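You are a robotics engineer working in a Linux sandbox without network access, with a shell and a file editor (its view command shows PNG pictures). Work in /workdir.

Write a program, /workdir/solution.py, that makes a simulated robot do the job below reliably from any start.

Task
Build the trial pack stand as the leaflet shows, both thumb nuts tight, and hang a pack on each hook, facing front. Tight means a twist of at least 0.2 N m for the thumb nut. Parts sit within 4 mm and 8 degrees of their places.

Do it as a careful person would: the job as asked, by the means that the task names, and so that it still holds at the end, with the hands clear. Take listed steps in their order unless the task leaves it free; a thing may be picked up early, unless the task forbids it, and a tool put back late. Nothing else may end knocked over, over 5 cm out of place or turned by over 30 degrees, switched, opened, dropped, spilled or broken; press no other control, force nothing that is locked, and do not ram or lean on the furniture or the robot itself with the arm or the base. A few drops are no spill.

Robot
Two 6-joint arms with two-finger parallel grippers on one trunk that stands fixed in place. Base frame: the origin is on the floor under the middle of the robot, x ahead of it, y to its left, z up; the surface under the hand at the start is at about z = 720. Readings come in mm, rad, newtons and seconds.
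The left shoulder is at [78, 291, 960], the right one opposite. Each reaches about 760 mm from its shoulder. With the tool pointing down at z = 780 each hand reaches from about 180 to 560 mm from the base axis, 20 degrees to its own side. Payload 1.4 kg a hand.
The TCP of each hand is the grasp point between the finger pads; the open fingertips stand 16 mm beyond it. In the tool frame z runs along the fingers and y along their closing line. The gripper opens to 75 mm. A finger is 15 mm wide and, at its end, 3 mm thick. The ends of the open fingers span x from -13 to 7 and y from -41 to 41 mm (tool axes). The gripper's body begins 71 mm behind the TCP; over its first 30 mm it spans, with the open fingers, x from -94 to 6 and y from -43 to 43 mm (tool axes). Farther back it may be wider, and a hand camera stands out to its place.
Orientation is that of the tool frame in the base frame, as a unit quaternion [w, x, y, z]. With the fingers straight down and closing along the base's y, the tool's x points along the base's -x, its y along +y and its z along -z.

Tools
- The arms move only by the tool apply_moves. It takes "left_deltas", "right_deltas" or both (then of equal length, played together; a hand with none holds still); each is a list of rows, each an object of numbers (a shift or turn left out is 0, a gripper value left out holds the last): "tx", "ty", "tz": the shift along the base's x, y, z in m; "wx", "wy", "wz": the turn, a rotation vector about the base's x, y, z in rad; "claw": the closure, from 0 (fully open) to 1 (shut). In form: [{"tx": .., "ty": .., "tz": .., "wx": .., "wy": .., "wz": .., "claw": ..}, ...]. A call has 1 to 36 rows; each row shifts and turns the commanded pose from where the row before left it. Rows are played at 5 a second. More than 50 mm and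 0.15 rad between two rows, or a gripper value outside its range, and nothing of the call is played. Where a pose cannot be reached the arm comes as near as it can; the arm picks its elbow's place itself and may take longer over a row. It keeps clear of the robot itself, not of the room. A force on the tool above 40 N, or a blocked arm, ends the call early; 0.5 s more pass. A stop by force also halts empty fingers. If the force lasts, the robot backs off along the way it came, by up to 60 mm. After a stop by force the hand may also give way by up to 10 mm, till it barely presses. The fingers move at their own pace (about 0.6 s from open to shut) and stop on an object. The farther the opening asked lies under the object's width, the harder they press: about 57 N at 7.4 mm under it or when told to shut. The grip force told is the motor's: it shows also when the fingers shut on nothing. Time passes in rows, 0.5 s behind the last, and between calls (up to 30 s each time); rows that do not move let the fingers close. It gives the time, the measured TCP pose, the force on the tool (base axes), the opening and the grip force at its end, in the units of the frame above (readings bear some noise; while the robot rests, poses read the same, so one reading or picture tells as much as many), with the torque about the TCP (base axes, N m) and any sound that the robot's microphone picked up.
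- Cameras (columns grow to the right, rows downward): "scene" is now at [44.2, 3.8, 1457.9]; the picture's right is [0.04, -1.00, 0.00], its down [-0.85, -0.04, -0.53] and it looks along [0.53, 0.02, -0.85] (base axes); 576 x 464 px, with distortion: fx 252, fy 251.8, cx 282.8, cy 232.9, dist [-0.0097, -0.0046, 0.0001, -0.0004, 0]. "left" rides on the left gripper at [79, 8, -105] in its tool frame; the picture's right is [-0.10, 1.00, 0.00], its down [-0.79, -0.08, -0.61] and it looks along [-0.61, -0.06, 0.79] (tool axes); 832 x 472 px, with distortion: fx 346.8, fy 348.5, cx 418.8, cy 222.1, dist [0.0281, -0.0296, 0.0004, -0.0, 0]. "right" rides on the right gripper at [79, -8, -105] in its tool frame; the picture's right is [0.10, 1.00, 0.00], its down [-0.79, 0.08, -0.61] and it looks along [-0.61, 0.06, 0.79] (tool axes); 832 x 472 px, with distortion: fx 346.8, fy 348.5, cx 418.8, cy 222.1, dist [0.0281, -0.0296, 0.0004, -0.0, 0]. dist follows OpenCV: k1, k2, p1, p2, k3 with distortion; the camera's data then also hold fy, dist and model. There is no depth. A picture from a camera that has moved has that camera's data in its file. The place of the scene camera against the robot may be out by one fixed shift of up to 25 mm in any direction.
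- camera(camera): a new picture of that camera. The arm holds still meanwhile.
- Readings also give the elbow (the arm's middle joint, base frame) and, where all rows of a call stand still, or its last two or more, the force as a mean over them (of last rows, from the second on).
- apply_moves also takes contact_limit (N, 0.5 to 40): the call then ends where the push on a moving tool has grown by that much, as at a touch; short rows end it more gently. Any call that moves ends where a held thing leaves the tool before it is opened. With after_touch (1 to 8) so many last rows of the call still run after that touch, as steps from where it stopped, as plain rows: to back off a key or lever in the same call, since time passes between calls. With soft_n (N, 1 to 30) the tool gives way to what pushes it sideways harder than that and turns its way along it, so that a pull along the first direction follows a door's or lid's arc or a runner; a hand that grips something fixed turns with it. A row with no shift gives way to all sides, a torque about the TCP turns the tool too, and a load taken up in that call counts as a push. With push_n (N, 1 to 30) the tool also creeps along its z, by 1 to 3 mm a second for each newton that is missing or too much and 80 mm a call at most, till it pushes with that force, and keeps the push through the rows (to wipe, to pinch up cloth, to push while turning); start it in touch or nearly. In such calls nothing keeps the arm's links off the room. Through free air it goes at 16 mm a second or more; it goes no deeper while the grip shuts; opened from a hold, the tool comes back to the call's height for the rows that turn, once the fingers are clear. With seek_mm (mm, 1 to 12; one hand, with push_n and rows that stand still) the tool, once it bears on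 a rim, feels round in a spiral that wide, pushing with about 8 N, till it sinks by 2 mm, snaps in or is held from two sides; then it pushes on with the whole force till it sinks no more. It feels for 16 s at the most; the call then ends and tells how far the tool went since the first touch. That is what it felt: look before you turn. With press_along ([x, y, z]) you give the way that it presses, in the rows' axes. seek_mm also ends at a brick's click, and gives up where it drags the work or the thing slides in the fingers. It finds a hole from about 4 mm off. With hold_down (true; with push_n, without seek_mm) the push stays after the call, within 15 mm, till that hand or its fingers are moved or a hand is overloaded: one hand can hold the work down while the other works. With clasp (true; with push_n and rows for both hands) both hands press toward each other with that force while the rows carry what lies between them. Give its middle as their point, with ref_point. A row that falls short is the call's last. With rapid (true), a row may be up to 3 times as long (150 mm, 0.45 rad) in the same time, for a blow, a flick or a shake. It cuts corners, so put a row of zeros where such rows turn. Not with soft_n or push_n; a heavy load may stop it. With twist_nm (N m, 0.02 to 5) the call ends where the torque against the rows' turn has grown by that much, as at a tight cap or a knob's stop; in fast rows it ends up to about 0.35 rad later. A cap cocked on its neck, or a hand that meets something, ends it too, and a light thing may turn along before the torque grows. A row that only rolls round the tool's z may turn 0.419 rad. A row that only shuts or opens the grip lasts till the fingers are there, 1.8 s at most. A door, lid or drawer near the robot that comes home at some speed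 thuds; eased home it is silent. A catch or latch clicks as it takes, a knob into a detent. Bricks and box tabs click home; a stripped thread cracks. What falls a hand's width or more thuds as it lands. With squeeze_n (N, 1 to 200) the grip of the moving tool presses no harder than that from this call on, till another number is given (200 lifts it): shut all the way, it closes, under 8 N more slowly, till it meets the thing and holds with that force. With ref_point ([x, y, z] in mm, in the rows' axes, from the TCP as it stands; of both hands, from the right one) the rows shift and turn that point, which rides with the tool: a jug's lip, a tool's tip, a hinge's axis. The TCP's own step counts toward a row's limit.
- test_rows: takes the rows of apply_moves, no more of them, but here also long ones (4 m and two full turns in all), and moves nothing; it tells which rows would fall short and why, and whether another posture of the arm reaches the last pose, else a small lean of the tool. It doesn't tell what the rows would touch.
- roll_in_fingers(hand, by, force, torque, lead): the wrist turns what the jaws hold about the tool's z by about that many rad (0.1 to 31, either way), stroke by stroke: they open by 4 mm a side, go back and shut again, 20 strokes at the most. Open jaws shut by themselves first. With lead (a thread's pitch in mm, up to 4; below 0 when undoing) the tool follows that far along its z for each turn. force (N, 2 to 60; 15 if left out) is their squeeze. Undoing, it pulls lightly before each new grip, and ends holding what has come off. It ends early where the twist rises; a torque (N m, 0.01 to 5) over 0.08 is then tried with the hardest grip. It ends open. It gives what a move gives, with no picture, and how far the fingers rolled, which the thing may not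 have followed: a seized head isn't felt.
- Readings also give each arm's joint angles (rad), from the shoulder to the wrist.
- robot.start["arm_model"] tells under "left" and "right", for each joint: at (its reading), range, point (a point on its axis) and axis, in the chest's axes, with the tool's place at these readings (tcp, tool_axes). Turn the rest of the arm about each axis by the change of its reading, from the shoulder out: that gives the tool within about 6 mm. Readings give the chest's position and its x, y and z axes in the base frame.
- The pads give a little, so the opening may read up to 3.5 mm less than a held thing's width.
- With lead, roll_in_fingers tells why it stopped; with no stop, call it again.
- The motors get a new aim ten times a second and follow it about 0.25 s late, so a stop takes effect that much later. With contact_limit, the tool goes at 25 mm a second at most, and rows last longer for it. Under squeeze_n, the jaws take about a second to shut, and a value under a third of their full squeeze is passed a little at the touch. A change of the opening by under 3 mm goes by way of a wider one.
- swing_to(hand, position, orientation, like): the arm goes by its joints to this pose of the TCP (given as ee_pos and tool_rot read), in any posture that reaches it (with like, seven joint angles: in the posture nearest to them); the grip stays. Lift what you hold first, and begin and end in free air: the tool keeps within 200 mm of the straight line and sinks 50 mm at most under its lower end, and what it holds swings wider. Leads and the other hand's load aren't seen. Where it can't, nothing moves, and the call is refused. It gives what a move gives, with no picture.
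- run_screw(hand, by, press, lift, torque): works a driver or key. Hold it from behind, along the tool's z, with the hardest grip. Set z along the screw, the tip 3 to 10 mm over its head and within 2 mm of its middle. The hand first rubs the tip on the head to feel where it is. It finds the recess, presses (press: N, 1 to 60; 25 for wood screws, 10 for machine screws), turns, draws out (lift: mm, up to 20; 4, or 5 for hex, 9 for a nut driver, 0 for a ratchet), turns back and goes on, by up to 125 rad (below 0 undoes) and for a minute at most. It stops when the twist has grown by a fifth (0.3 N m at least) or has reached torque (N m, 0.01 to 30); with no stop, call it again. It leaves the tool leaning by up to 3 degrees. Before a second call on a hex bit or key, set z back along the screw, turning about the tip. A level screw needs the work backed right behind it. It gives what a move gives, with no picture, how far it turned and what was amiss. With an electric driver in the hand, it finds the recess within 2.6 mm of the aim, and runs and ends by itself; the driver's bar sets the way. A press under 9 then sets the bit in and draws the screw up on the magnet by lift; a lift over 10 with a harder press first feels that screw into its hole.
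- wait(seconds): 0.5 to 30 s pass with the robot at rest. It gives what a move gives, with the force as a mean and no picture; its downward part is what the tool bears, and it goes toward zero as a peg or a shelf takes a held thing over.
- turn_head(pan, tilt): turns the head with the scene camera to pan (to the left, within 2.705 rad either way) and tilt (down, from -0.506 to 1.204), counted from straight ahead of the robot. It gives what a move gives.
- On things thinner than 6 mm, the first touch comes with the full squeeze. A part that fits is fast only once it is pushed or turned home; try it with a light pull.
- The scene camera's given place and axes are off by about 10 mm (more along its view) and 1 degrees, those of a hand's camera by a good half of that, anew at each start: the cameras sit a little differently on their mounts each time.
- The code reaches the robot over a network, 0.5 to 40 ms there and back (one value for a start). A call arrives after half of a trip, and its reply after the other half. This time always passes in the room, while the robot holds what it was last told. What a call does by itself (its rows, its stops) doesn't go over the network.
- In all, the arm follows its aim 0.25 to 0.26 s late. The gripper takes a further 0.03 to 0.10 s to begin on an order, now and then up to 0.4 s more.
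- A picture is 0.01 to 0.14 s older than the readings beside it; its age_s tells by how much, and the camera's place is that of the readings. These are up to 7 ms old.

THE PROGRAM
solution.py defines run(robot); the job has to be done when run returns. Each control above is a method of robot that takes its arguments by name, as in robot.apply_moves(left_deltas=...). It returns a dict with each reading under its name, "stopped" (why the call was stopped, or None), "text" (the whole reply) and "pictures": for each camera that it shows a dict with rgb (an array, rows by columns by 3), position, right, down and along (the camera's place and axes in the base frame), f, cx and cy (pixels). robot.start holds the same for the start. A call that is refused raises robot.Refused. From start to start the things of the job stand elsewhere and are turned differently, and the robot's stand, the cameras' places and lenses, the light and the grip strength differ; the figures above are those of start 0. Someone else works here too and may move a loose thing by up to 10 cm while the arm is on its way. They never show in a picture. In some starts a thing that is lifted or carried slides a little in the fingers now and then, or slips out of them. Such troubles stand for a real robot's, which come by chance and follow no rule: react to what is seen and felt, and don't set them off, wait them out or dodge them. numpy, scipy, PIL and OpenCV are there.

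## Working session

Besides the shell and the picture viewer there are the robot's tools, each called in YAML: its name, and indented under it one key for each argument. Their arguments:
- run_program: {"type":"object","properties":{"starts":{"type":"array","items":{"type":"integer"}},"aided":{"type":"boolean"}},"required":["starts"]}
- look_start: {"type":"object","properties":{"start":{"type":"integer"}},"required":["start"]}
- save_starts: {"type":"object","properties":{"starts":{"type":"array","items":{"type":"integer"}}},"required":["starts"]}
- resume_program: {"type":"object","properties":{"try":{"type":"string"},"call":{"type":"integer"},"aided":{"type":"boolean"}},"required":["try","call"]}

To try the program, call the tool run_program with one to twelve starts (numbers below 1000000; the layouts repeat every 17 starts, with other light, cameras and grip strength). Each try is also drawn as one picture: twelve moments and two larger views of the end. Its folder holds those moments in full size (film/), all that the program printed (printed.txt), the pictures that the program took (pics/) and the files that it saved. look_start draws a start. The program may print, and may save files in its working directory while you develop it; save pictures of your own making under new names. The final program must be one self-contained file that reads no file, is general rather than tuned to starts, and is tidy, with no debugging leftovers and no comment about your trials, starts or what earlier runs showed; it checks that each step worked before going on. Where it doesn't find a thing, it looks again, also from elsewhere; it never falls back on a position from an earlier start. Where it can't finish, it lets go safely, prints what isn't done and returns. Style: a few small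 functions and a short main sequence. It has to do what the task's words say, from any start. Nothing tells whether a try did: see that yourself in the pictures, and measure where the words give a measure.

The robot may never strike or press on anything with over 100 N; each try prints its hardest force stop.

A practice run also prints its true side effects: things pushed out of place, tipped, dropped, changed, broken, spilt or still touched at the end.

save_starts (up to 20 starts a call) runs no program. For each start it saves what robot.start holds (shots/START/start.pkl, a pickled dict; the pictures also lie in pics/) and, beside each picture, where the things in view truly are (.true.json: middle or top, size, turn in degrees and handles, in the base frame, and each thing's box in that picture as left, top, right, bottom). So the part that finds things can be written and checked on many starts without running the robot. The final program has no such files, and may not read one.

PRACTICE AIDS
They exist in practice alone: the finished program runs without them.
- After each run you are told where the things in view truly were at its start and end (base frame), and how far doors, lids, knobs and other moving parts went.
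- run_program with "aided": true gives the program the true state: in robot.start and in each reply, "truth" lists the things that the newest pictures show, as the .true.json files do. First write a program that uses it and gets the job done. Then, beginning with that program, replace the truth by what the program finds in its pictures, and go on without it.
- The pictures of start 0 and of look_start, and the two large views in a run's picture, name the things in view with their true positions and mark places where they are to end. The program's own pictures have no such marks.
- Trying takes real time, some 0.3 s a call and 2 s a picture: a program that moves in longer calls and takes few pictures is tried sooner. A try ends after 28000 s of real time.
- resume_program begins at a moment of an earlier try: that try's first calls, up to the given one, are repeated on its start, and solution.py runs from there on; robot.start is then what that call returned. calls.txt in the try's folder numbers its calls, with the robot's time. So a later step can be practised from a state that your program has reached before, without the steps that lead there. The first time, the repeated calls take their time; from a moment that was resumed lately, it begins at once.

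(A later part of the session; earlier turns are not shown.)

```bash
cd /workdir/dev; cat src/l_job.py src/j_hands.py src/e_parts.py; cat tail.py lib.py script.py mk.sh
```

```text
# ---------------------------------------------------------------- the job

class Job(Fitter):
    """The steps of the leaflet, each checked and, if need be, tried again."""

    def __init__(self, robot):
        super().__init__(robot)
        self.grips, self.watched, self.tight = {}, None, set()
        self.base_places = []

    def set_base(self):
        """Brings the base to where both arms can work on it, after clearing its way."""
        self.find('base')
        for tolerance in (2, 2, 3, 4, 6, 9):
            now = self.awkwardness(flat(self.pose('base')))
            strokes = self.base_way() if now > tolerance else None
            if strokes is None or now < self.awkwardness(strokes[-1][1][-1]) + tolerance:
                return
            self.clear_way([on_table(place) for _, way in strokes for place in way[1::2]])
            all(self.drag_base(*stroke) for stroke in strokes)
        raise Setback('the base has not got to its place')

    def loose_parts(self):
        return [name for name in SEATS if name in self.parts and self.frames[name].parent in ('table', *SIDE)]

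    def clear_way(self, places):
        """Puts aside what lies where the base is going to pass."""
        self.base_places = places
        room = vacancy([(BASE.shape, place) for place in places])
        for name in self.loose_parts():
            if on_map(room, apply(self.pose(name), KINDS[name].shape.dots)).min() < 16 or name in map(self.held, SIDE):
                self.put_aside(name)
        self.base_places = []

    def clear_stand(self):
        """Puts aside what the stand would hem in as it grows."""
        trays = [(KINDS[name].shape, self.pose(name)) for name in TRAYS] + [(DECK, EYE)]
        for name in self.loose_parts():
            if self.hardship(name, trays + stand_before(name, self.pose('base'))) > self.hardship(name, trays) + 1.5:
                self.attempt(self.put_aside, name)

    def done(self, name):
        if name not in self.parts or self.frames[name].parent != SEATS[name][0]:
            return False
        x, y, z, *angles = np.abs(untwist(self.offset(name)))
        if name in NUTS:
            return name in self.tight
        if name in PACKS:
            return y < 18 and max(x, z) < 8 and norm(angles) < 20 * DEG and self.facing[name] > 0
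        return self.offset(name)[2, 3] < 3 and z < 8 and max(x, y) < (8 if name == 'bar' else 3.5) and norm(angles) < 8 * DEG

    def fit(self, name):
        self.find('base')
        if name not in map(self.held, SIDE):
            self.find(name)
        if not self.done(name):
            getattr(self, 'fit_' + name.split()[-1])(name)
        if not self.done(name) and not (self.examine(name) and self.done(name)):
            raise Setback(f'the {name} does not sit as it should')

    def recover(self):
        """Gets the hands clear after a setback; a held part is drawn out of its seat but kept."""
        self.watched = None
        for hand in sorted(SIDE, key=lambda hand: bool(self.held(hand))):
            with suppress(Setback):
                name = self.held(hand)
                if name:
                    self.check_load(hand)
                    if norm(self.offset(name)[:3, 3]) < norm(ENTRIES[name][:3, 3]):
                        self.glide(hand, self.tool_for(hand, self.seat(name) @ ENTRIES[name]), leg=12, rounds=1)
            if not self.held(hand):
                if self.clearance(self.bodies(hand), self.pose(hand), self.obstacles(hand)) < 15:
                    self.jaws(hand, min(75, self.openings[hand] + 14), squeeze_n=200)
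                    self.withdraw(hand, 40)
                self.give_way(hand)

    def attempt(self, step, *arguments):
        """Does a step that the job may get on without."""
        try:
            step(*arguments)
        except (Setback, self.robot.Refused):
            self.recover()

    def persist(self, step, *arguments):
        """Does a step, with some new tries after setbacks."""
        for self.setbacks in range(7):
            try:
                return step(*arguments)
            except (Setback, self.robot.Refused) as setback:
                print(f'Setback: {setback}.')
                self.sure -= {'base', *arguments}
                self.recover()
                if isinstance(setback, Hemmed) and self.setbacks:
                    self.attempt(self.make_room, setback.name)
        raise Setback('too many setbacks')

    def inspect(self):
        """Looks at the stand from the front; a pack that does not hang there any more is to be hung anew."""
        stand = self.pose('bar') @ shift(0, -30, -30)
        self.park('right')
        seen = self.peer('left', stand[:3, 3], lambda rays: -5 * rays @ stand[:3, :3] @ (0, 0.85, -0.5), backs=(120, 170))
        for name in PACKS:
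            if name not in (seen or ()) and not self.examine(name):
                self.lose(name)

    def finish(self):
        """Empties the hands, gets them clear and tells how things stand."""
        for hand in SIDE:
            with suppress(Setback):
                if self.held(hand):
                    self.persist(self.unload, hand)
            with suppress(Setback):
                self.park(hand)
        left_over = [name for name in SEATS if not self.done(name)]
        print(f'Not done: {", ".join(left_over)}.' if left_over else 'The stand is built and the packs hang on it.')


def run(robot):
    job = Job(robot)
    with suppress(Setback):
        for step in (job.survey, job.take_stock, job.set_base, job.clear_stand):
            job.persist(step)
        for name in SEATS:
            job.persist(job.fit, name)
        job.persist(job.inspect)
        for name in PACKS:
            job.persist(job.fit, name)
    job.finish()


# ---------------------------------------------------------------- taking and leaving things

class Hands(Planner):
    """Takes parts up, carries them and lets them go."""

    def seat(self, name):
        return self.pose(SEATS[name][0]) @ SEATS[name][1]

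    def grasp(self, name, hand, grip):
        """Shuts a hand on a part, looking twice on the way."""
        self.park(OTHER[hand])
        self.travel(hand, self.pose(name) @ grip.pose @ shift(0, 0, -STANDOFF), grip.opening)
        for back in (27, 0):
            if name not in self.look(hand):
                self.sure -= set(self.family(name) + [self.frames[name].parent])
                self.withdraw(hand, 40 - back)
                raise Setback(f'the {name} is not where it was')
            self.glide(hand, self.pose(name) @ grip.pose @ shift(0, 0, -back), tolerance=0.8 + back / 20, contact_limit=22)
        self.jaws(hand, 0, squeeze_n=KINDS[name].squeeze)
        self.touched.add(name)
        if not grip.least < self.openings[hand] < grip.width + 1.5:
            self.loosen(name, SHIFTED)
            self.sure.discard(name)
            self.let_go(hand, grip)
            raise Setback(f'the fingers did not close on the {name} as they should')

    def way_out(self, name, tool):
        """How a part is lifted: off the rod if it hangs on one, else straight up or, under the bar, aslant."""
        if self.frames[name].parent in HOOKS:
            return self.pose(name)[:3, :3] @ ENTRIES[name][:3, 3]
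        ways, hand = [(0, 0, 45), (0, 0, 8) - 40 * tool[:3, 2]], [(gripper_shape(40), EYE)]
        rooms = [self.clearance(hand, shift(*way) @ tool, self.obstacles(name, *SIDE), 5) for way in ways]
        return ways[int(self.askew(name) and rooms[1] > rooms[0])]

    def pick_up(self, name, hand, grip):
        lift = self.way_out(name, self.pose(name) @ grip.pose)
        self.grasp(name, hand, grip)
        pads = self.pose(hand) @ grip.centre
        askew = untwist(inv(pads) @ self.pose(name) @ grip.pose @ grip.centre)
        pose = pads @ twist(askew * [1, 0, 1, 0, 1, 0]) @ inv(grip.pose @ grip.centre)
        self.place(name, hand, pose, spread(1.2, 0.3, 1.2, 0.7, 2, 0.7), pads)
        self.grips[hand] = grip
        self.glide(hand, shift(*lift) @ self.pose(hand), leg=16, rounds=0)
        self.check_load(hand)

    def allow_slide(self, hand, shifted, turned, sunk):
        """Allows for a part having shifted, turned and sunk between the pads, by some mm and degrees."""
        name, pads = self.held(hand), self.pose(hand) @ self.grips[hand].centre
        down = sunk * np.r_[pads[2, :3] * [1, 0, 1], 0, 0, 0]
        self.loosen(name, spread(shifted, shifted / 10, shifted, turned / 10, turned, turned / 10) + np.outer(down, down), pads)

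    def check_load(self, hand):
        """Looks at a part in the hand; tells whether it could be made out."""
        name = self.held(hand)
        if self.openings[hand] < self.grips[hand].least:
            self.lose(name)
            raise Setback(f'the {name} has slipped out of the hand')
        for amount in (1, 2, 3):
            self.allow_slide(hand, amount, 3 * amount, 6 * amount)
            if name in self.look(hand):
                return True
        return False

    def lose(self, name):
        """Takes a part to have fallen down."""
        self.place(name, 'table', shift(*self.pose(name)[:2, 3], TABLE) @ KINDS[name].rests[0], SHIFTED)
        self.sure -= {part for part in self.parts if norm((self.pose(part) - self.pose(name))[:2, 3]) < 120}
        self.facing[name] = 0.0
        self.fallen.add(name)
        self.lost.add(name)

    def tool_for(self, hand, pose):
        """Where a hand has to be for the part in it to be at a pose."""
        return pose @ inv(self.frames[self.held(hand)].local)

    def withdraw(self, hand, distance):
        """Draws a hand back along its fingers, as far as the arm's reach allows."""
        while distance > 15 and leeway(inverse(hand, self.reading(hand) @ shift(0, 0, -distance))) < 0:
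            distance -= 5
        self.play(hand, [np.r_[-distance * self.pose(hand)[:3, 2], 0, 0, 0]], pace=15)

    def let_go(self, hand, grip):
        self.jaws(hand, grip.opening, squeeze_n=200)
        self.withdraw(hand, STANDOFF)

    def set_down(self, hand, place, landing):
        name = self.held(hand)
        self.travel(hand, self.tool_for(hand, shift(0, 0, 40) @ landing))
        self.check_load(hand)
        self.glide(hand, self.tool_for(hand, shift(0, 0, 4) @ landing), tolerance=1.2)
        self.play(hand, [[0, 0, -5.5, 0, 0, 0]], pace=3)
        self.place(name, 'table', place, SHIFTED)
        self.let_go(hand, self.grips[hand])
        self.sure.discard(name)
        self.look(hand)
        if name not in self.sure and not self.examine(name):
            self.locate(name)

    def unload(self, hand):
        """Puts what a hand holds down wherever there is room."""
        name = self.held(hand)
        cost = lambda poses: self.strain(hand, self.tool_for(hand, poses[1])) + self.exposure(name, poses[1])
        for place, landing in sorted(self.resting_places(name, []), key=cost):
            tool = self.tool_for(hand, landing)
            if self.clearance(self.bodies(hand)[:1], tool, self.obstacles(hand)) > 1:
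                with suppress(Blocked):
                    return self.set_down(hand, place, landing)

    def take(self, name, goals, entry, keep_clear=None):
        """Has a part in a hand for the next hop of its way, and gives that hop."""
        if name not in map(self.held, SIDE):
            self.find(name)
            hop = self.plan(name, goals, entry, keep_clear)
            self.pick_up(name, hop.hand, hop.grip)
        self.heed_face(name)
        hop = self.plan(name, goals, entry, keep_clear or ([] if self.unread(name) else None))
        self.park(OTHER[hop.hand])
        return hop

    def fetch(self, name):
        """Takes a part so that it can be fitted, putting it down and taking it anew if need be. Gives the hand."""
        for _ in range(7):
            seat = self.seat(name)
            hop = self.take(name, [seat @ twin for twin in KINDS[name].twins], seat @ ENTRIES[name] @ inv(seat))
            if hop.last:
                self.swap(name, inv(hop.place) @ seat)
                return hop.hand
            self.set_down(hop.hand, hop.place, hop.landing)
        raise Setback(f'the {name} cannot be gripped as it has to be')

    def put_aside(self, name, *keep_clear):
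        """Moves a part to a free place from which it can go to its seat later."""
        places = self.base_places or [self.pose('base')]
        goals = [finished(name, places[-1]) @ twin for twin in KINDS[name].twins]
        keep_clear = [*keep_clear, *((BASE.shape, place) for place in places), *stand_before(name, places[-1])]
        hop = self.take(name, goals, EYE, keep_clear)
        self.set_down(hop.hand, hop.place, hop.landing)

    def make_room(self, name):
        """Puts aside a loose part that lies near one that cannot be taken."""
        middle = apply(self.pose(name), KINDS[name].shape.middle)
        near = {part: norm(apply(self.pose(part), KINDS[part].shape.dots) - middle, axis=1).min() + 40 * self.whims(1)[0]
                for part in self.parts if self.frames[part].parent in ('table', 'holder') and part not in (name, *TRAYS, *POSTS)}
        if min(near.values(), default=np.inf) < 150 and not any(map(self.held, SIDE)):
            self.put_aside(min(near, key=near.get), (ELBOW_ROOM, shift(*middle[:2], TABLE)))

    def drag_base(self, side, way):
        """Drags the base along a way by one socket, watching how it twists between the fingers.
        Tells whether it has come out as planned."""
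        near = lambda place, limit: abs(np.diff(carried(np.array([flat(self.pose('base')), place]), np.array([-140, 140])), axis=0)).max() < limit
        while len(way) and not near(way[-1], 8):
            hand, grip, count = self.socket_grip(side, flat(self.pose('base')), way)
            self.grasp('base', hand, grip)
            offset = inv(on_table(flat(self.pose('base')))) @ self.pose(hand)
            led = lambda: on_table(flat(self.pose(hand) @ inv(offset)))
            for place in [*way[:count][::-1][::2][::-1], way[count - 1]]:
                lag = inv(led()) @ on_table(flat(self.pose('base')))
                stopped = self.play(hand, [self.miss(hand, on_table(place) @ offset)], pace=12)
                self.place('base', 'table', led() @ lag, spread(2, 2, 0.5, 0.3, 0.3, 4), shift(*self.pose(hand)[:3, 3]))
                if stopped or 'base' not in self.look(hand) or self.openings[hand] > grip.width + 2.5:
                    break
            self.loosen('base', spread(5, 5, 0.3, 0.2, 0.2, 3))
            self.let_go(hand, grip)
            self.sure.discard('base')
            self.find('base')
            if not near(way[count - 1], 25):
                return False
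            way = way[count:]
        return True
# ---------------------------------------------------------------- the parts

class Grip:
    """The tool's pose on a part: the point gripped, the frame whose y the jaws close along, the tool's pitch
    in that frame and how far the tool is drawn back so that only the fingertips hold."""
< truncated lines 305-364 >
...360, 30), (52, 70, 90, 110, 128, 145, 170), (-1, 1)):
        yield Grip((0, 0, 8), rz(yaw), 27, pitch * side, 12, 3, False, 14)


def hook_grips():
    for yaw, pitch in product((0, 180), range(-30, 41, 10)):
        yield Grip((0, 0, -3), rz(yaw), 12.6, pitch, 11 + abs(pitch) / 10, abs(pitch) / 30)
    for yaw, pitch, side in product((0, 180), (52, 60, 75, 90, 105), (-1, 1)):
        yield Grip(apply(rz(yaw), (-4 * side, 0, -2)), rz(yaw), 12.6, pitch * side, 12, 1.5, False)
    for yaw, pitch, side in product((90, 270), (7, 20, 35, 50, 58, 70, 90, 110, 138, 155, 170), (-1, 1)):
        yield Grip((0, -3, -7), rz(yaw), 20, pitch * side, 15, 2.5, False, 12)
    for yaw, pitch in product((90, 270), range(-30, 31, 10)):
        yield Grip((0, -20, ROD_Z), rz(yaw), 4.4, pitch, 13.5, 5, False, 14)


def pack_grips():
    for yaw, pitch, back in product((90, 270), (*range(-60, 61, 10), 35), (0, 13)):
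        yield Grip((0, 0, 47), rz(yaw), 48, pitch, back, abs(pitch - 30) / 40, yaw == 90 and pitch >= 20)
    for yaw, pitch, side in product((90, 270), (75, 90, 105), (-1, 1)):
        yield Grip((0, 0, 35), rz(yaw), 48, pitch * side, 13, 2, False)
    for yaw, pitch in product((0, 180), range(-105, 106, 15)):
        yield Grip((0, 0, 52), rz(yaw), 20, pitch, 8, 3, False)


def base_grips():
    for x, yaw, pitch in product((-SOCKET_X, SOCKET_X), (0, 90, 180, 270), range(-30, 41, 10)):
        yield Grip((x, SOCKET_Y, 25), rz(yaw), 21.2, pitch, 5, abs(pitch) / 40)


BASE = Kind(base_shape(), 'dark', [EYE], base_grips())
HOLDER = Kind(holder_shape(), 'orange', [EYE])
POST = Kind(post_shape(), None, [EYE, rx(90)], post_grips(), [rz(yaw) for yaw in (0, 90, 180, 270)],
            wedged=[rx(77)], height=SHOULDER)
BAR = Kind(bar_shape(), 'dark', [rx(roll) for roll in (0, 90, -90, 153, -153, 180)], bar_grips(), [EYE, rz(180)],
           leans=[rx(32), rx(-32)], height=BAR_HEIGHT)
NUT = Kind(nut_shape(), 'red', [EYE, rx(90), rx(180)], nut_grips(), [rz(yaw) for yaw in range(0, 360, 15)],
           leans=[rx(18), rx(-18)], wedged=[rx(30), rx(60)], height=NUT_HEIGHT, face=CROWN)
HOOK = Kind(hook_shape(), 'thin', [rx(7), ry(90) @ rz(4), ry(-90) @ rz(-4), ry(180) @ rx(-9), rx(-90)], hook_grips(),
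            leans=[rx(16), rx(-16), ry(22), ry(-22)])
POSTS, NUTS, HOOKS = ['left post', 'right post'], ['first nut', 'second nut'], ['first hook', 'second hook', 'third hook']
PACKS = ['orange pack', 'green pack', 'blue pack']
KINDS = {'base': BASE, 'holder': HOLDER, 'bar': BAR, **dict.fromkeys(NUTS, NUT),
         **{name: Kind(pack_shape(name.split()[0]), name.split()[0], [EYE, rx(90), rx(-90), ry(90), ry(-90)], pack_grips(), face=LABEL, squeeze=20) for name in PACKS},
         **dict.fromkeys(POSTS, POST), **dict.fromkeys(HOOKS, HOOK)}
IN_HOLDER = {**{name: shift(x, 60, 10) for name, x in zip(POSTS, (-40, 40))},
             **{name: shift(x, -5, 45) @ rx(1) for name, x in zip(HOOKS, (-52, 0, 52))}}
DECK, ELBOW_ROOM = deck_shape(), elbow_room_shape()


# ======== development tail
import pickle as _pk, time as _tm, os as _os, sys as _sys, traceback as _tb
exec(open('/workdir/dev/dbg.py').read())
np.set_printoptions(precision=1,suppress=True,linewidth=220)
_LOG=open('log.txt','w',buffering=1);_T0=_tm.time()
def log(*a): print(*a,file=_LOG)
class Proxy:
    def __init__(s,r): s.r=r;s.n=0;s.start=r.start;s.Refused=r.Refused;s.truth={};s.last=r.start
    def __getattr__(s,k):
        f=getattr(s.r,k)
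        def g(**kw):
            o=f(**kw);s.n+=1
            if k=='test_rows':
                if 'would meet' in o['text']: log('   TEST',o['text'][:200])
                return o
            if k=='camera':
                if 'truth' in o: s.truth=o['truth']
                s.pic=o['pictures'][kw['camera']];return o
            s.last=o;h='left' if 'left_deltas' in kw or kw.get('hand')=='left' else 'right'
            rows=kw.get(h+'_deltas',[]);d=[sum(r.get(a,0) for r in rows)*(1000 if a[0]=='t' else 57.3) for a in('tx','ty','tz','wx','wy','wz')]
            log(f"    #{s.n} {k[:5]} {h[0]} n{len(rows)} {np.array(d)}",{a:b for a,b in kw.items() if 'deltas' not in a and a!='hand'} or '',o.get(h+'_ee_pos'),'F',o.get(h+'_ft_force'),'w',o.get(h+'_width'),'Tz',o.get(h+'_wrist_torque',[0,0,0])[2],o.get(h+'_grasp_force'),o.get('stopped') or '',*[f'{a}={b}' for a,b in o.items() if 'sound' in a or 'heard' in a])
            return o
        return g
def _wrap(cls,name,show=None):
    f=getattr(cls,name)
    def g(self,*a,**k):
        log(f'{_tm.time()-_T0:.0f}s #{self.robot.n} {name}',*[x if isinstance(x,str) else f'grip(p{x.pitch} w{x.width} b{x.centre[2,3]:.0f})' if isinstance(x,Grip) else x[:3,3] if getattr(x,'shape',0)==(4,4) else '' for x in a])
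        try: r=f(self,*a,**k)
        except Setback as e:
            if not getattr(e,'told',0): log('  !!',name,e);e.told=1
            raise
        if show: log('   ->',show(r))
        return r
    setattr(cls,name,g)
for _c,_ns in ((Arms,'travel'),(Eyes,'examine locate survey take_stock'),(Planner,'plan base_way'),(Fitter,'present watch engage release start_nut'),(Job,'fit recover set_base clear_stand inspect'),(Hands,'grasp check_load set_down fetch put_aside make_room drag_base let_go')):
    for _n in _ns.split(): _wrap(_c,_n)
_gl=Fitter.glance
def _glance(self,hand,*a,**k): _gl(self,hand,*a,**k);_mate(self,'GLANCE')
Fitter.glance=_glance
def _mate(self,tag):
    m=getattr(self,'_m',None)
    if m: log('  ',tag,self.apart(m),untwist(self.offset(m.name))[3:]/DEG,'sd %.2f'%self.doubt(m)[1],*([terr(self,m.name,m.target)] if tag!=' step' and self.robot.truth else []))
_st=Fitter.steer;_wa=Fitter.watch;_pe=Eyes.peer
def _steer(self,hand,mate,*a,**k): self._m=mate;_st(self,hand,mate,*a,**k);_mate(self,' step')
def _watch(self,hand,mate,*a,**k): self._m=mate;_wa(self,hand,mate,*a,**k)
def _peer(self,hand,point,*a,**k):
    r=_pe(self,hand,point,*a,**k)
    if r is not None:
        d=point-self.pose(hand+' camera')[:3,3];log('   ray az %.0f el %.0f d %.0f'%(np.arctan2(d[1],d[0])/DEG,np.arcsin(d[2]/norm(d))/DEG,norm(d)))
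        if self.held(OTHER[hand]): _mate(self,'WATCH')
    return r
Fitter.steer=_steer;Fitter.watch=_watch;Eyes.peer=_peer
_rs=World.resolve;_tr=World.trials;_T=[]
def _trials(self,*a): _T[:]=_tr(self,*a);return list(_T)
def _resolve(self,name,views,odds):
    r=_rs(self,name,views,odds);T=_T
    log('   RESOLVE',name,len(views),r,*(['%.3f'%T[0][0],apply(T[0][2],KINDS[name].shape.middle),T[0][2][:3,2]*10] if T else []))
    if r and len(views)>1: cmp(self,name)
    return r
World.resolve=_resolve;World.trials=_trials
_wrap(Fitter,'sink',lambda r:round(r,1));_wrap(Eyes,'spot',str);_wrap(Arms,'glide',lambda r:round(r,2))
_oa=World.observe_all;_SUP={};_ft=World.fitted
def _fitted(self,view,name,*a):
    r=_ft(self,view,name,*a)
    if r[0]: _SUP[name]=r[0].support
    return r
World.fitted=_fitted
def _raw(job,n,view,names):
    pic=dict(job.robot.pic);pic['rgb']=cv2.imencode('.jpg',pic['rgb'],[1,96])[1]
    _pk.dump(dict(pic=pic,camera=view.camera,names=names,cov=job.cov,slots=job.slots,parts=job.parts,openings=job.openings,truth=job.robot.truth,frames={k:(type(f).__name__,f.__dict__) for k,f in job.frames.items()}),open(f'raw_{n:04d}.pkl','wb'))
def _observe_all(self,view,names):
    n=self.robot.n;_raw(self,n,view,names);_SUP.clear();sc=_oa(self,view,names)
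    log(f'   #{n} {view.camera}',' '.join(f"{k.split()[0][:3]}{k.split()[-1][0]}:{'-' if v is None else int(v*100)}" for k,v in sc.items()),*([f"sup{_SUP['base'][0]*100:.0f}"] if 'base' in _SUP else []))
    cv2.imwrite(f'ov_{n:04d}.jpg',overlay(self,view,list(sc),scores=sc)[...,::-1],[1,88])
    return sc
World.observe_all=_observe_all
def checkpoint(job,tag):
    d=dict(job.__dict__);p=d.pop('robot');d['reply']={k:v for k,v in d['reply'].items() if k!='pictures'};d['view']=d['_m']=d['watched']=d['scene']=None
    fr={k:(type(f).__name__,f.__dict__) for k,f in d.pop('frames').items()};gr={h:g.__dict__ for h,g in d.pop('grips').items()}
    _pk.dump((p.n,d,fr,gr),open(f'ck_{p.n:04d}.pkl','wb'));log(f'==== checkpoint {tag} call {p.n}')
def restore(job,f):
    n,d,fr,gr=_pk.load(open(f,'rb'));job.__dict__.update(d);job.robot.n=n;job.frames={}
    for k,(t,dd) in fr.items(): o=object.__new__(globals()[t]);o.__dict__.update(dd);job.frames[k]=o
    for h,dd in gr.items(): o=object.__new__(Grip);o.__dict__.update(dd);job.grips[h]=o
    job.read(job.robot.start);job.setbacks=0
    job.__dict__.setdefault('lost',set());job.__dict__.setdefault('touched',set())
    job.facing={**dict.fromkeys(KINDS,0.0),**job.facing}
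    job.base_places=[];job.__dict__.setdefault('fallen',set(HOOKS))
    if 'inland' not in d: job.inland=depth_in(job.table)-40
_fi=Job.fit;_rc=Job.recover
def _fit(self,name): checkpoint(self,name);_fi(self,name);cmp(self,name);rel(self,name)
def _recover(self): checkpoint(self,'setback');_rc(self)
Job.fit=_fit;Job.recover=_recover
def rel(job,name): log('REL',name,untwist(job.offset(name))*[1,1,1,57.3,57.3,57.3],'sd',np.sqrt(np.diag(job.relative(name,SEATS[name][0])[1]))*[1,1,1,57.3,57.3,57.3])
def state(job):
    for n in job.parts: T=job.pose(n);log(f'  {n:12s} on {job.frames[n].parent:10s}',apply(T,KINDS[n].shape.middle),round(yaw_of(T),1),'tilt',round(np.degrees(np.arccos(min(1,T[2,2]))),1),n in job.sure)
_run=run
def whole(job,*steps):
    with suppress(Setback):
        for step in steps: checkpoint(job,step);job.persist(getattr(job,step))
        for name in SEATS:
            if not job.done(name): job.persist(job.fit,name)
        job.persist(job.inspect)
        for name in PACKS:
            if not job.done(name): job.persist(job.fit,name)
        log('FACING',job.facing)
    job.finish()
def run(robot):
    job=Job(Proxy(robot))
    try: exec(open('/workdir/dev/script.py').read(),{**globals(),'job':job,'robot':job.robot})
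    except Exception as e: log(_tb.format_exc());print('FAILED',repr(e));checkpoint(job,'failed')
    state(job);print('calls',job.robot.n,'time',round(_tm.time()-_T0))
def cmp(job,*names):
    TN={'stand base':['base'],'parts holder':['holder'],'crossbar':['bar'],'thumb nut':NUTS,'stand post':POSTS,'display hook':HOOKS,'vitamin d pack':PACKS[:1],'probiotic pack':PACKS[1:2],'melatonin pack':PACKS[2:]}
    for n in names:
        T=job.pose(n);m=apply(T,KINDS[n].shape.middle)
        c=[t for t in job.robot.truth if n in TN.get(t['name'],[])]
        if c:
            t=min(c,key=lambda t:norm(m-t['centre']));log('   TRUE',n,t['centre'],t.get('yaw'),t.get('tilt'),'err',m-t['centre'],round(yaw_of(T),1))

_TN={'stand base':['base'],'parts holder':['holder'],'crossbar':['bar'],'thumb nut':NUTS,'stand post':POSTS,'display hook':HOOKS,'vitamin d pack':PACKS[:1],'probiotic pack':PACKS[1:2],'melatonin pack':PACKS[2:]}
def terr(job,a,b):
    e=[]
    for n in (a,b):
        m=apply(job.pose(n),KINDS[n].shape.middle);c=[t for t in job.robot.truth if n in _TN.get(t['name'],[])]
        if not c: return ''
        e.append(min((m-t['centre'] for t in c),key=norm))
    return 'ERR '+str((e[0]-e[1])@job.pose('base')[:3,:3])
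import glob as _g,os as _o
_d=_o.path.dirname(_o.path.abspath(__file__))
for _f in sorted(_g.glob(_d+'/src/*.py')): exec(compile(open(_f).read(),_f,'exec'))
exec(open(_d+'/dbg.py').read())
def offline(f):
    import pickle
    n,d,fr,gr=pickle.load(open(f,'rb'));job=object.__new__(Job);job.__dict__.update(d);job.frames={};job.grips={};job.setbacks=0
    for k,(t,dd) in fr.items(): o=object.__new__(globals()[t]);o.__dict__.update(dd);job.frames[k]=o
    for h,dd in gr.items(): o=object.__new__(Grip);o.__dict__.update(dd);job.grips[h]=o
    job.base_places=[];job.__dict__.setdefault('fallen',set(HOOKS))
    job.__dict__.setdefault('lost',set());job.facing={**dict.fromkeys(KINDS,1.0),**d.get('facing',{})};job.__dict__.setdefault('touched',set())
    if 'inland' not in d: job.inland=depth_in(job.table)-40
    return job
def raw(run,n):
    d=pickle.load(open(glob.glob(f'/workdir/runs/{run}*')[0]+f'/raw_{n:04d}.pkl','rb'));job=object.__new__(Job);job.frames={}
    for k,(t,dd) in d.pop('frames').items(): o=object.__new__(globals()[t]);o.__dict__.update(dd);job.frames[k]=o
    job.fallen=set(HOOKS);job.facing=dict.fromkeys(KINDS,1.0);job.__dict__.update(d);d['pic']['rgb']=cv2.imdecode(d['pic']['rgb'],1);job.view=View(d['pic'],d['camera']);return job
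def scat(panels,f='/tmp/a.png',S=420):
    ims=[]
    for x,y,c,t in panels:
        im=np.full((S,S,3),255,np.uint8);x,y,c=map(np.asarray,(x,y,c));n=lambda v:(v-v.min())/(np.ptp(v)+1e-9)
        col=cv2.applyColorMap((n(c)*255).astype(np.uint8)[:,None],cv2.COLORMAP_JET)[:,0]
        for k in range(6):
            u=int(40+k/5*(S-60));cv2.line(im,(u,20),(u,S-40),(220,)*3);cv2.line(im,(40,S-u),(S-20,S-u),(220,)*3)
            cv2.putText(im,f'{x.min()+k/5*np.ptp(x):.0f}',(u-12,S-22),0,.4,0);cv2.putText(im,f'{y.min()+k/5*np.ptp(y):.0f}',(2,S-u+4),0,.4,0)
        for a,b,k in zip(n(x),n(y),col): cv2.circle(im,(int(40+a*(S-60)),int(S-40-b*(S-60))),2,k.tolist(),-1)
        cv2.putText(im,f'{t} c:{c.min():.0f}..{c.max():.0f}',(40,14),0,.45,0);ims.append(im)
    cv2.imwrite(f,np.hstack(ims))
def pull_test(self,hand,name):
    post=SEATS[name][0];eye=Mate(name,(0,0,0),'bar',(SEATS[post][1][0,3],0,BAR_HEIGHT));stand=[name,'base','bar',*POSTS]
    self.look(hand,stand);log('PULL 0',self.apart(eye),self.pose(hand)[:3,3]);cmp(self,name,post,'bar','base')
    for k in range(5):
        self.play(hand,[[0,0,2.5,0,0,0]])
        self.loosen(post,spread(0,0,2,0,0,0));self.loosen('bar',spread(0,0,1.2,0,0.6,0),self.pose('bar'))
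        self.look(hand,stand);log('PULL',k+1,self.apart(eye),self.pose(hand)[:3,3],'post',self.offset(post)[2,3]);cmp(self,name,post,'bar','base')
    for k in range(5):
        self.play(hand,[[0,0,-2.5,0,0,0]])
    self.loosen(post,spread(0,0,4,0,0,0));self.loosen('bar',spread(0,0,3,0,1.2,0),self.pose('bar'))
    self.look(hand,stand);log('BACK',self.apart(eye),self.pose(hand)[:3,3],'post',self.offset(post)[2,3]);cmp(self,name,post,'bar','base')
def start_nut(self,name):
    hand = self.fetch(name)
    before_seat = shift(0, 0, 15) @ ENTRIES[name] @ inv(self.frames[name].local)
    start = self.joints(hand).true_pose(self.sweep(hand, name, before_seat)[0, 1])
    self.swap(name, rz(flat(inv(start @ self.frames[name].local) @ self.seat(name))[2]))
    self.present(hand)
    behind = self.engage(hand, seated(name)._replace(mouth=(0, 0, STUD_TOP)), 12, 1.2)
    self.watched = None
    self.park(OTHER[hand])
    self.roll(hand, self.sweep(hand, name, shift(0, 0, 5) @ inv(self.frames[name].local))[0], twist_nm=SNUG)
    self.play(hand, [[0, 0, behind, 0, 0, 0]])
    checkpoint(self,'rolled')
    pull_test(self,hand,name)
import os
n=int(open('/workdir/dev/n.txt').read())
restore(job,'/workdir/runs/053_start60/ck_%04d.pkl'%n)
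start_nut(job,'first nut' if n==343 else 'second nut')
#!/bin/sh
cd /workdir/dev; cat src/*.py tail.py > /workdir/solution.py; python -m py_compile /workdir/solution.py
```

```bash
cd /workdir/dev; cat src/g_arms.py src/d_belief.py
```

```text
# ---------------------------------------------------------------- moving the arms

OTHER = {'left': 'right', 'right': 'left'}
WOBBLE = spread(0.8, 0.8, 0.8, 0.25, 0.25, 0.25)
JOINT_REACH = np.array([400, 450, 350, 240, 170, 120])
LEEWAY = 0.05
TUCKED = np.array([0, -0.3, 1.9, 1.35, 0, 0])


def read_angles(reply, hand):
    angles = np.delete(reply[hand + '_joint angles'], 2) - [0, 0, 0, 0, np.pi / 2, 0]
    pose = forward(hand, angles * np.where([1, 0, 0, 0, 1, 1], -SIDE[hand], 1))
    pose[:3, 3] = reply[hand + '_ee_pos']
    return inverse(hand, pose)


def aimed_at(point, yaw, pitch, back=0.0):
    """The pose of a tool that points at a point from some way back."""
    return shift(*point) @ rz(yaw) @ ry(-pitch) @ DOWN @ shift(0, 0, -back)


def size(step, lever=100.0):
    return np.hypot(norm(step[:3]), lever * norm(step[3:]))


def row(step):
    return dict(zip(('tx', 'ty', 'tz', 'wx', 'wy', 'wz'), map(float, np.r_[step[:3] / 1000, step[3:]])))


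def line(corners, pace):
    """Joint angles along straight lines through some corners, about pace mm apart."""
    path = []
    for start, end in zip(corners, corners[1:]):
        count = int(np.ceil(norm((end - start) * JOINT_REACH) / pace))
        path += list(np.linspace(start, end, count + 1)[1:])
    return path


def roundabout(start, end, free):
    """A path of free joint angles, found by growing trees from both ends and then cutting corners; or None."""
    trees = [[start]], [[end]]
    for round_ in range(150):
        aim, tips = CHANCE.normal(start + CHANCE.uniform() * (end - start) - [0, 0.2, 0, 0, 0, 0], 0.35), [None, None]
        for side in (round_ % 2, 1 - round_ % 2):
            branch = min(trees[side], key=lambda branch: norm((branch[-1] - aim) * JOINT_REACH))
            for angles in takewhile(free, line([branch[-1], aim], 28)):
                trees[side].append(branch := branch + [angles])
            aim, tips[side] = branch[-1], branch
        if np.allclose(tips[0][-1], tips[1][-1]):
            path = tips[0] + tips[1][-2::-1] if len(tips[1]) > 1 else tips[0]
            for _ in range(25):
                first, last = np.sort(CHANCE.choice(len(path), 2, replace=False))
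                if all(map(free, CHANCE.permutation(cut := line([path[first], path[last]], 28)))):
                    path[first + 1:last + 1] = cut
            return path[1:]


class Arms(World):
    """Moves the arms between the things on the table. Poses given to it are true ones, not read ones."""

    def __init__(self, robot):
        super().__init__()
        self.robot, self.reply, self.setbacks = robot, robot.start, 0
        for hand in SIDE:
            self.add(hand + ' joints', Joints(hand, read_angles(self.reply, hand)), Joints.PRIOR)
            self.add(hand, Frame(hand + ' joints', EYE), WOBBLE)
            self.openings[hand] = self.reply[hand + '_width']

    def joints(self, hand):
        return self.frames[hand + ' joints']

    def reading(self, hand):
        return forward(hand, self.joints(hand).angles)

    def angles_for(self, hand, tool):
        return self.joints(hand).reading_for(tool @ inv(self.frames[hand].local))

    def strain(self, hand, tools):
        """A cost that grows toward the joints' limits and as the arm is stretched, which makes it unsteady."""
        angles = self.joints(hand).reading_for(tools)
        slack, bend = leeway(angles), np.clip(angles[..., 2] - ELBOW_BEND, 0.1, np.pi / 2)
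        return np.where(slack > LEEWAY, 0.1 / np.maximum(slack, LEEWAY) + 2 / np.sin(bend) - 2, np.inf)

    def whims(self, count):
        """Random costs that vary the choices when a step is tried again."""
        return CHANCE.uniform(0, min(2, 0.7 * self.setbacks), count)

    def held(self, hand):
        return next((part for part in self.parts if self.frames[part].parent == hand), None)

    def read(self, reply):
        self.reply = reply
        for hand in SIDE:
            joints, angles = self.joints(hand), read_angles(reply, hand)
            kept = np.exp(-norm((angles - joints.angles) * JOINT_REACH) / 200)
            joints.angles, self.openings[hand] = angles, reply[hand + '_width']
            joints.correct(0)
            self.fade(hand, kept, WOBBLE)
        return reply['stopped']

    def play(self, hand, steps, opening=None, pace=45.0, **options):
        """Shifts and turns the commanded pose step by step; the fingers move at the end. Tells why it was stopped."""
        rows = []
        for step in np.array(steps, float):
            count = int(max(norm(step[:3]) / pace, norm(step[3:]) / 0.145)) + 1
            rows += [row(step / count)] * count
        if opening is not None:
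            rows[-3:] = [{**each, 'claw': 1 - opening / 75} for each in rows[-3:]]
        for first in range(0, len(rows), 36):
            if self.read(self.robot.apply_moves(**{hand + '_deltas': rows[first:first + 36]}, **options)):
                return self.reply['stopped']

    def meets_robot(self, hand, steps):
        return 'would meet' in self.robot.test_rows(**{hand + '_deltas': [row(step) for step in steps]})['text']

    def steps(self, hand, path):
        poses = [self.reading(hand)] + [forward(hand, angles) for angles in path]
        return [between(*pair) for pair in zip(poses, poses[1:])]

    def follow(self, hand, path, **options):
        """Runs through some joint angles."""
        return self.play(hand, self.steps(hand, path), **options)

    def miss(self, hand, goal):
        return between(self.reading(hand), forward(hand, self.angles_for(hand, goal)))

    def glide(self, hand, goal, leg=20.0, tolerance=0.8, rounds=5, **options):
        """Goes straight to a pose, making up for friction and sag by the readings after each leg."""
        start = self.pose(hand)
        way = between(start, goal)
        for part in np.linspace(0, 1, int(size(way) / leg) + 2)[1:]:
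            if part < 1 or size(way) > tolerance:
                self.insist(self.play(hand, [self.miss(hand, stepped(start, part * way))], **options))
        for _ in range(rounds):
            if size(self.miss(hand, goal)) < tolerance:
                break
            self.insist(self.play(hand, [0.7 * self.miss(hand, goal)], **options))
        return size(self.miss(hand, goal))

    @staticmethod
    def insist(stopped):
        if stopped:
            raise Setback(f'the arm was stopped: {stopped}')

    def jaws(self, hand, opening, **options):
        self.play(hand, np.zeros((2, 6)), opening, **options)

    def bodies(self, hand, opening=None):
        """What moves with a hand: shapes and their poses in the tool's frame."""
        back = inv(self.pose(hand))
        return ([(gripper_shape(round(max(opening or 0, self.openings[hand]))), EYE)]
                + [(KINDS[name].shape, back @ self.pose(name)) for name in self.family(hand)[1:]])

    def obstacles(self, *skip):
        """The shapes and poses of all things but these and what rides on them."""
        skip = [name for thing in skip for name in self.family(thing)]
        return ([(KINDS[name].shape, self.pose(name)) for name in self.parts if name not in skip] + [(DECK, EYE)]
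                + [(gripper_shape(round(self.openings[hand])), self.pose(hand)) for hand in SIDE if hand not in skip])

    def headroom(self, points):
        """How far points are from things that are not parts. Those are taken to be tall, and taller toward their middle."""
        room = on_map(self.room, points)
        return np.maximum(room, (points[:, 2] - TABLE - 100 + 1.5 * np.minimum(room, 0)) / 1.5)

    def clearance(self, bodies, tool, obstacles, limit=30.0, table=True):
        for shape, offset in bodies:
            dots = apply(tool @ offset, shape.dots)
            limit = min(limit, dots[:, 2].min() - TABLE if table else limit, self.headroom(dots).min())
            for other, where in obstacles:
                limit = gap(shape, tool @ offset, other, where, limit) if limit > 0 else limit
        return limit

    def arm_room(self, hand, angles, obstacles, others=()):
        """The clearance of an arm above its hand from things, and of all of it from the other arm at some angles."""
        balls, radii, arm = limbs(hand, angles), BALLS[:, 4], slice(2, 8)
        limit = min(40, (self.headroom(balls) - 0.7 * radii)[arm].min())
        for other in others:
            limit = min(limit, (norm(balls[:, None] - limbs(OTHER[hand], other), axis=2) - radii[:, None] - radii).min() - 5)
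        for shape, pose in obstacles:
            limit = shape.distance(apply(inv(pose), balls[arm]), limit, radii[arm])
        return limit

    def room_at(self, hand, angles, bodies, obstacles, others=()):
        """The clearance of a whole arm at some angles."""
        limit = self.arm_room(hand, angles, obstacles, [self.joints(OTHER[hand]).angles, *others])
        return self.clearance(bodies, self.joints(hand).true_pose(angles), obstacles, limit)

    def route(self, hand, end, opening):
        """Joint angles that lead to the end clear of all things: directly, over a raised way or round about.
        A load is kept over the table."""
        start, bodies, obstacles = self.joints(hand).angles, self.bodies(hand, opening), self.obstacles(hand)
        clear = lambda angles: self.room_at(hand, angles, bodies, obstacles)
        tucked = lambda angles, share: angles + share * (TUCKED - angles) * [0, 1, 1, 1, 0, 0]
        inland = lambda angles: on_map(self.inland, forward(hand, angles)[:3, 3])
        ends = [(angles, clear(angles) - 3) for angles in (start, end)]
        if self.arm_room(hand, end, obstacles) < 0:
            raise Blocked('there is no room for the arm')

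        def raised(angles, height):
            higher = inverse(hand, shift(0, 0, height) @ forward(hand, angles))
            return higher if leeway(higher) > LEEWAY else angles - [0, height / 400, 0, 0, 0, 0]

        def safe(angles, margin):
            needed = min(margin, *(room + 0.15 * norm((angles - near) * JOINT_REACH) for near, room in ends))
            astray = self.held(hand) and margin > 10 and inland(angles) < min(100, inland(start), inland(end)) - 20
            return not astray and leeway(angles) > min(0, leeway(start)) and clear(angles) >= needed

        ways = [[]] + [[raised(start, up), raised(end, down)] for up, down in
                       sorted(product((0, 50, 110, 180), repeat=2), key=sum)[1:]]
        ways += [[tucked(raised(start, up), share), tucked(raised(end, up), share)] for share, up in product((0.5, 1), (0, 60))]
        for margin in (38, 22, 10):
            for way in ways:
                path = line([start, *way, end], 28)
                if all(safe(angles, margin) for angles in CHANCE.permutation(path)):
                    return path
            if margin < 30 and (path := roundabout(start, end, lambda angles: safe(angles, margin))):
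                return path
        raise Blocked('there is no free way for the arm')

    def travel(self, hand, goal, opening=None):
        """Goes to a pose in free air."""
        end = self.angles_for(hand, goal)
        if leeway(end) < 0:
            raise Blocked('a pose is out of reach')
        load = self.held(hand)
        path = self.route(hand, end, opening) or [end]
        if self.meets_robot(hand, self.steps(hand, path[::-1][::1 + len(path) // 20][::-1])):
            raise Blocked('the robot is in its own way')
        self.insist(self.follow(hand, path if load else path[::-1][::2][::-1], opening=opening))
        if size(self.miss(hand, goal)) > 40:
            raise Setback('the arm fell short')

    def give_way(self, hand):
        """Takes a hand away from the other arm if it has got close to it."""
        bodies, obstacles = self.bodies(hand), self.obstacles(hand)
        room = lambda way: self.room_at(hand, inverse(hand, shift(*way) @ self.reading(hand)), bodies, obstacles)
        if self.arm_room(hand, self.joints(hand).angles, [], [self.joints(OTHER[hand]).angles]) < 25:
            way = max(20 * unit(np.array(list(product((-1, 0, 1), repeat=3)))), key=lambda way: room(way) + room(2 * way))
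            self.play(hand, [np.r_[2 * way, 0, 0, 0]], pace=15)

    def park(self, *hands):
        for hand in hands:
            goal = shift(60, 300 * SIDE[hand]) @ rz(70 * SIDE[hand]) @ aimed_at((220, 0, 1000), 0, 5)
            if size(self.miss(hand, goal)) > 50:
                self.travel(hand, goal)


# ---------------------------------------------------------------- what is known

class Frame:
    """A pose against a parent frame, with six entries in the filter."""
    gain = np.eye(6)

    def __init__(self, parent, local):
        self.parent, self.local = parent, local

    def correct(self, change):
        self.local = self.local @ twist(change)


class Belief:
    """A Kalman filter over a tree of frames."""

    def __init__(self):
        self.frames, self.slots, self.cov = {}, {}, np.zeros((0, 0))

    def add(self, name, frame, cov):
        if name not in self.slots:
            self.slots[name] = slice(len(self.cov), len(self.cov) + len(cov))
            self.cov = np.pad(self.cov, (0, len(cov)))
        slot, self.frames[name] = self.slots[name], frame
        self.cov[slot], self.cov[:, slot] = 0, 0
        self.cov[slot, slot] = cov

    def pose(self, name):
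        return EYE if name is None else self.pose(self.frames[name].parent) @ self.frames[name].local

    def put(self, name, parent, pose, cov, about=None):
        """Forgets a frame and sets it anew at a pose in the room; cov holds in the frame about."""
        self.add(name, Frame(parent, inv(self.pose(parent)) @ pose), np.zeros((6, 6)))
        self.loosen(name, cov, about)

    def loosen(self, name, cov, about=None):
        pose, slot = self.pose(name), self.slots[name]
        carry = adjoint(inv(pose) @ (shift(*pose[:3, 3]) if about is None else about))
        self.cov[slot, slot] += carry @ cov @ carry.T

    def swap(self, name, twin):
        """Turns a part's frame into another that fits the part just as well."""
        slot, carry = self.slots[name], adjoint(inv(twin))
        self.frames[name].local = self.frames[name].local @ twin
        self.cov[slot] = carry @ self.cov[slot]
        self.cov[:, slot] = self.cov[:, slot] @ carry.T

    def fade(self, name, kept, cov):
        """Lets a frame that is a passing error drift back toward none."""
        frame, slot = self.frames[name], self.slots[name]
        frame.local = twist(kept * untwist(frame.local))
        self.cov[slot] *= kept
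        self.cov[:, slot] *= kept
        self.cov[slot, slot] += (1 - kept ** 2) * cov

    def rates(self, name, seen_from):
        """How a frame moves against another one, in its own axes, with each entry of the filter."""
        rates, back = np.zeros((6, len(self.cov))), inv(self.pose(name))
        for link, sign in ((name, 1), (seen_from, -1)):
            while link is not None:
                rates[:, self.slots[link]] += sign * adjoint(back @ self.pose(link)) @ self.frames[link].gain
                link = self.frames[link].parent
        return rates

    def relative(self, name, seen_from):
        rates = self.rates(name, seen_from)
        return inv(self.pose(seen_from)) @ self.pose(name), rates @ self.cov @ rates.T

    def absorb(self, name, camera, fit, noise):
        """Takes in a fit whose pose bears some noise beyond that of its edges."""
        damping = inv(np.eye(6) + fit.information @ noise)
        information, slope = damping @ fit.information, damping @ fit.slope
        total = np.zeros(len(self.cov))
        for _ in range(3):
            rates = self.rates(name, camera)
            miss = untwist(inv(self.pose(camera) @ fit.pose) @ self.pose(name)) - rates @ total
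            gain = self.cov @ rates.T @ inv(np.eye(6) + information @ rates @ self.cov @ rates.T)
            change = -gain @ (slope + information @ miss) - total
            total += change
            for link, frame in self.frames.items():
                frame.correct(change[self.slots[link]])
        self.cov = self.cov - gain @ information @ rates @ self.cov
        self.cov = (self.cov + self.cov.T) / 2


# ---------------------------------------------------------------- the arms' geometry

LINKS, ELBOW_BEND, WRIST_TO_TCP = np.array([264, 252.2, 74]), 0.2402, np.array([44, 0, 166.3])
LOWEST = np.array([-2.5, -1.53, 0.44, -1.535, -1.53, -2.059])
HIGHEST = np.array([2.5, 2.05, 3.05, 1.535, 1.53, 2.059])
# Balls that fill an arm: the link (3 is the tool), the middle in its frame and the radius.
BALLS = np.array([(0, 0, 0, 130, 45), (0, 0, 0, 264, 55), (1, -55, 0, 30, 75), (1, -30, 0, 100, 40), (1, -20, 0, 170, 38),
                  (1, 0, 0, 250, 51), (2, 0, 0, 20, 42), (2, -66, 0, 69, 35), (3, -45, 0, -155, 33), (3, -44, 0, -90, 35),
                  (3, -83, 50, -65, 15), (3, -83, -50, -65, 15), (3, -15, 50, -22, 13), (3, -15, -50, -22, 13),
                  (3, 0, 45, 10, 10), (3, 0, -45, 10, 10), (3, 85, 0, -115, 15), (3, 30, 0, -100, 22)])


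def link_slopes(angles):
    return np.cumsum(angles[1:4]) - [0, ELBOW_BEND, 0]


def forward(hand, angles):
    """The tool's pose for the angles: base, shoulder, elbow, wrist pitch, wrist yaw and roll."""
    slopes = link_slopes(angles)
    wrist = shift(20 + LINKS @ np.sin(slopes), 0, LINKS @ np.cos(slopes))
    return (shift(60, 300 * SIDE[hand], 960) @ rz(angles[0] / DEG) @ wrist @ ry(slopes[2] / DEG)
            @ rx(angles[4] / DEG) @ rz(angles[5] / DEG) @ shift(*WRIST_TO_TCP))


def inverse(hand, poses):
    """The angles for one pose or a stack of them; beyond the reach the elbow comes out straight."""
    rot = poses[..., :3, :3]
    wrist = poses[..., :3, 3] - rot @ WRIST_TO_TCP - [60, 300 * SIDE[hand], 960]
    azimuth = np.arctan2(wrist[..., 1], wrist[..., 0])
    cos, sin = np.cos(azimuth)[..., None], np.sin(azimuth)[..., None]
    outward, sideways = cos * rot[..., 0, :] + sin * rot[..., 1, :], cos * rot[..., 1, :] - sin * rot[..., 0, :]
    pitch = np.arctan2(outward[..., 2], rot[..., 2, 2]) % (2 * np.pi)
    radius = np.hypot(wrist[..., 0], wrist[..., 1]) - 20 - LINKS[2] * np.sin(pitch)
    height = wrist[..., 2] - LINKS[2] * np.cos(pitch)
    elbow = np.arccos(np.clip((radius ** 2 + height ** 2 - LINKS[:2] @ LINKS[:2]) / (2 * LINKS[:2].prod()), -1, 1))
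    shoulder = np.arctan2(radius, height) - np.arctan2(LINKS[1] * np.sin(elbow), LINKS[0] + LINKS[1] * np.cos(elbow))
    return np.stack([azimuth, shoulder, elbow + ELBOW_BEND, pitch - shoulder - elbow - ELBOW_BEND,
                     -np.arcsin(np.clip(sideways[..., 2], -1, 1)), np.arctan2(sideways[..., 0], sideways[..., 1])], -1)


def limbs(hand, angles):
    """The middles of the BALLS of an arm."""
    joint, frames = shift(60, 300 * SIDE[hand], 960) @ rz(angles[0] / DEG) @ shift(20), []
    for slope, length in zip(link_slopes(angles), LINKS):
        frames.append(joint @ ry(slope / DEG))
        joint = joint @ shift(length * np.sin(slope), 0, length * np.cos(slope))
    frames = np.array([*frames, forward(hand, angles)])[BALLS[:, 0]]
    return (frames[:, :3, :3] @ BALLS[:, 1:4, None])[..., 0] + frames[:, :3, 3]


def leeway(angles):
    """How far, in rad, the nearest joint is from its limit."""
    return np.minimum(angles - LOWEST, HIGHEST - angles).min(-1)


def jacobian(hand, angles):
    """How the tool moves, in its own axes, with each joint."""
    back = inv(forward(hand, angles))
    return np.transpose([(back @ forward(hand, angles + 1e-5 * axis))[(0, 1, 2, 2, 0, 1), (3, 3, 3, 1, 2, 0)]
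                         for axis in np.eye(6)]) / 1e-5


class Joints(Frame):
    """An arm's tool frame. Its errors are six offsets, the sag of four joints under the arm's weight and the
    error of the tool's position in the home posture."""
    PRIOR = np.diag([*np.array([0.8, 1, 1.5, 2, 2, 3, 0.15, 0.25, 0.5, 0.5]) * DEG, 3, 3, 3]) ** 2
    HOME = np.array([0, 13, 91, 75, 0, 0]) * DEG

    def __init__(self, hand, angles):
        self.hand, self.parent, self.angles = hand, None, angles
        self.errors = np.r_[np.zeros(7), np.array([0.1, 0.5, 0.3]) * DEG, 0, 0, 0]
        self.drift = np.eye(13)[10:] - forward(hand, self.HOME)[:3, :3] @ jacobian(hand, self.HOME)[:3] @ self.levers(self.HOME)
        self.correct(0)

    @staticmethod
    def levers(angles):
        """How each of the errors turns each joint."""
        slopes = link_slopes(angles)
        hand = 0.59 * np.sin(slopes[2]) * np.cos(angles[4])
        loads = np.array([[6.7, 4, 0.73], [0, 4, 0.73], [0, 0, 0.73]]) @ np.sin(slopes) + hand - [6, 3, 0]
        sag = np.diag([0, *loads, 0.59 * np.cos(slopes[2]) * np.sin(angles[4]), 0])
        return np.c_[np.eye(6), sag[:, 1:5], np.zeros((6, 3))]

    def true_pose(self, angles):
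        return shift(*self.drift @ self.errors) @ forward(self.hand, angles + self.levers(angles) @ self.errors)

    def correct(self, change):
        self.errors = self.errors + change
        self.local, levers = self.true_pose(self.angles), self.levers(self.angles)
        self.gain = jacobian(self.hand, self.angles + levers @ self.errors) @ levers
        self.gain[:3] += self.local[:3, :3].T @ self.drift

    def reading_for(self, poses):
        """The angles that are read when the tool truly is at these poses."""
        true = inverse(self.hand, shift(*-self.drift @ self.errors) @ poses)
        return true - (self.errors[:6] if true.ndim > 1 else self.levers(true) @ self.errors)
```

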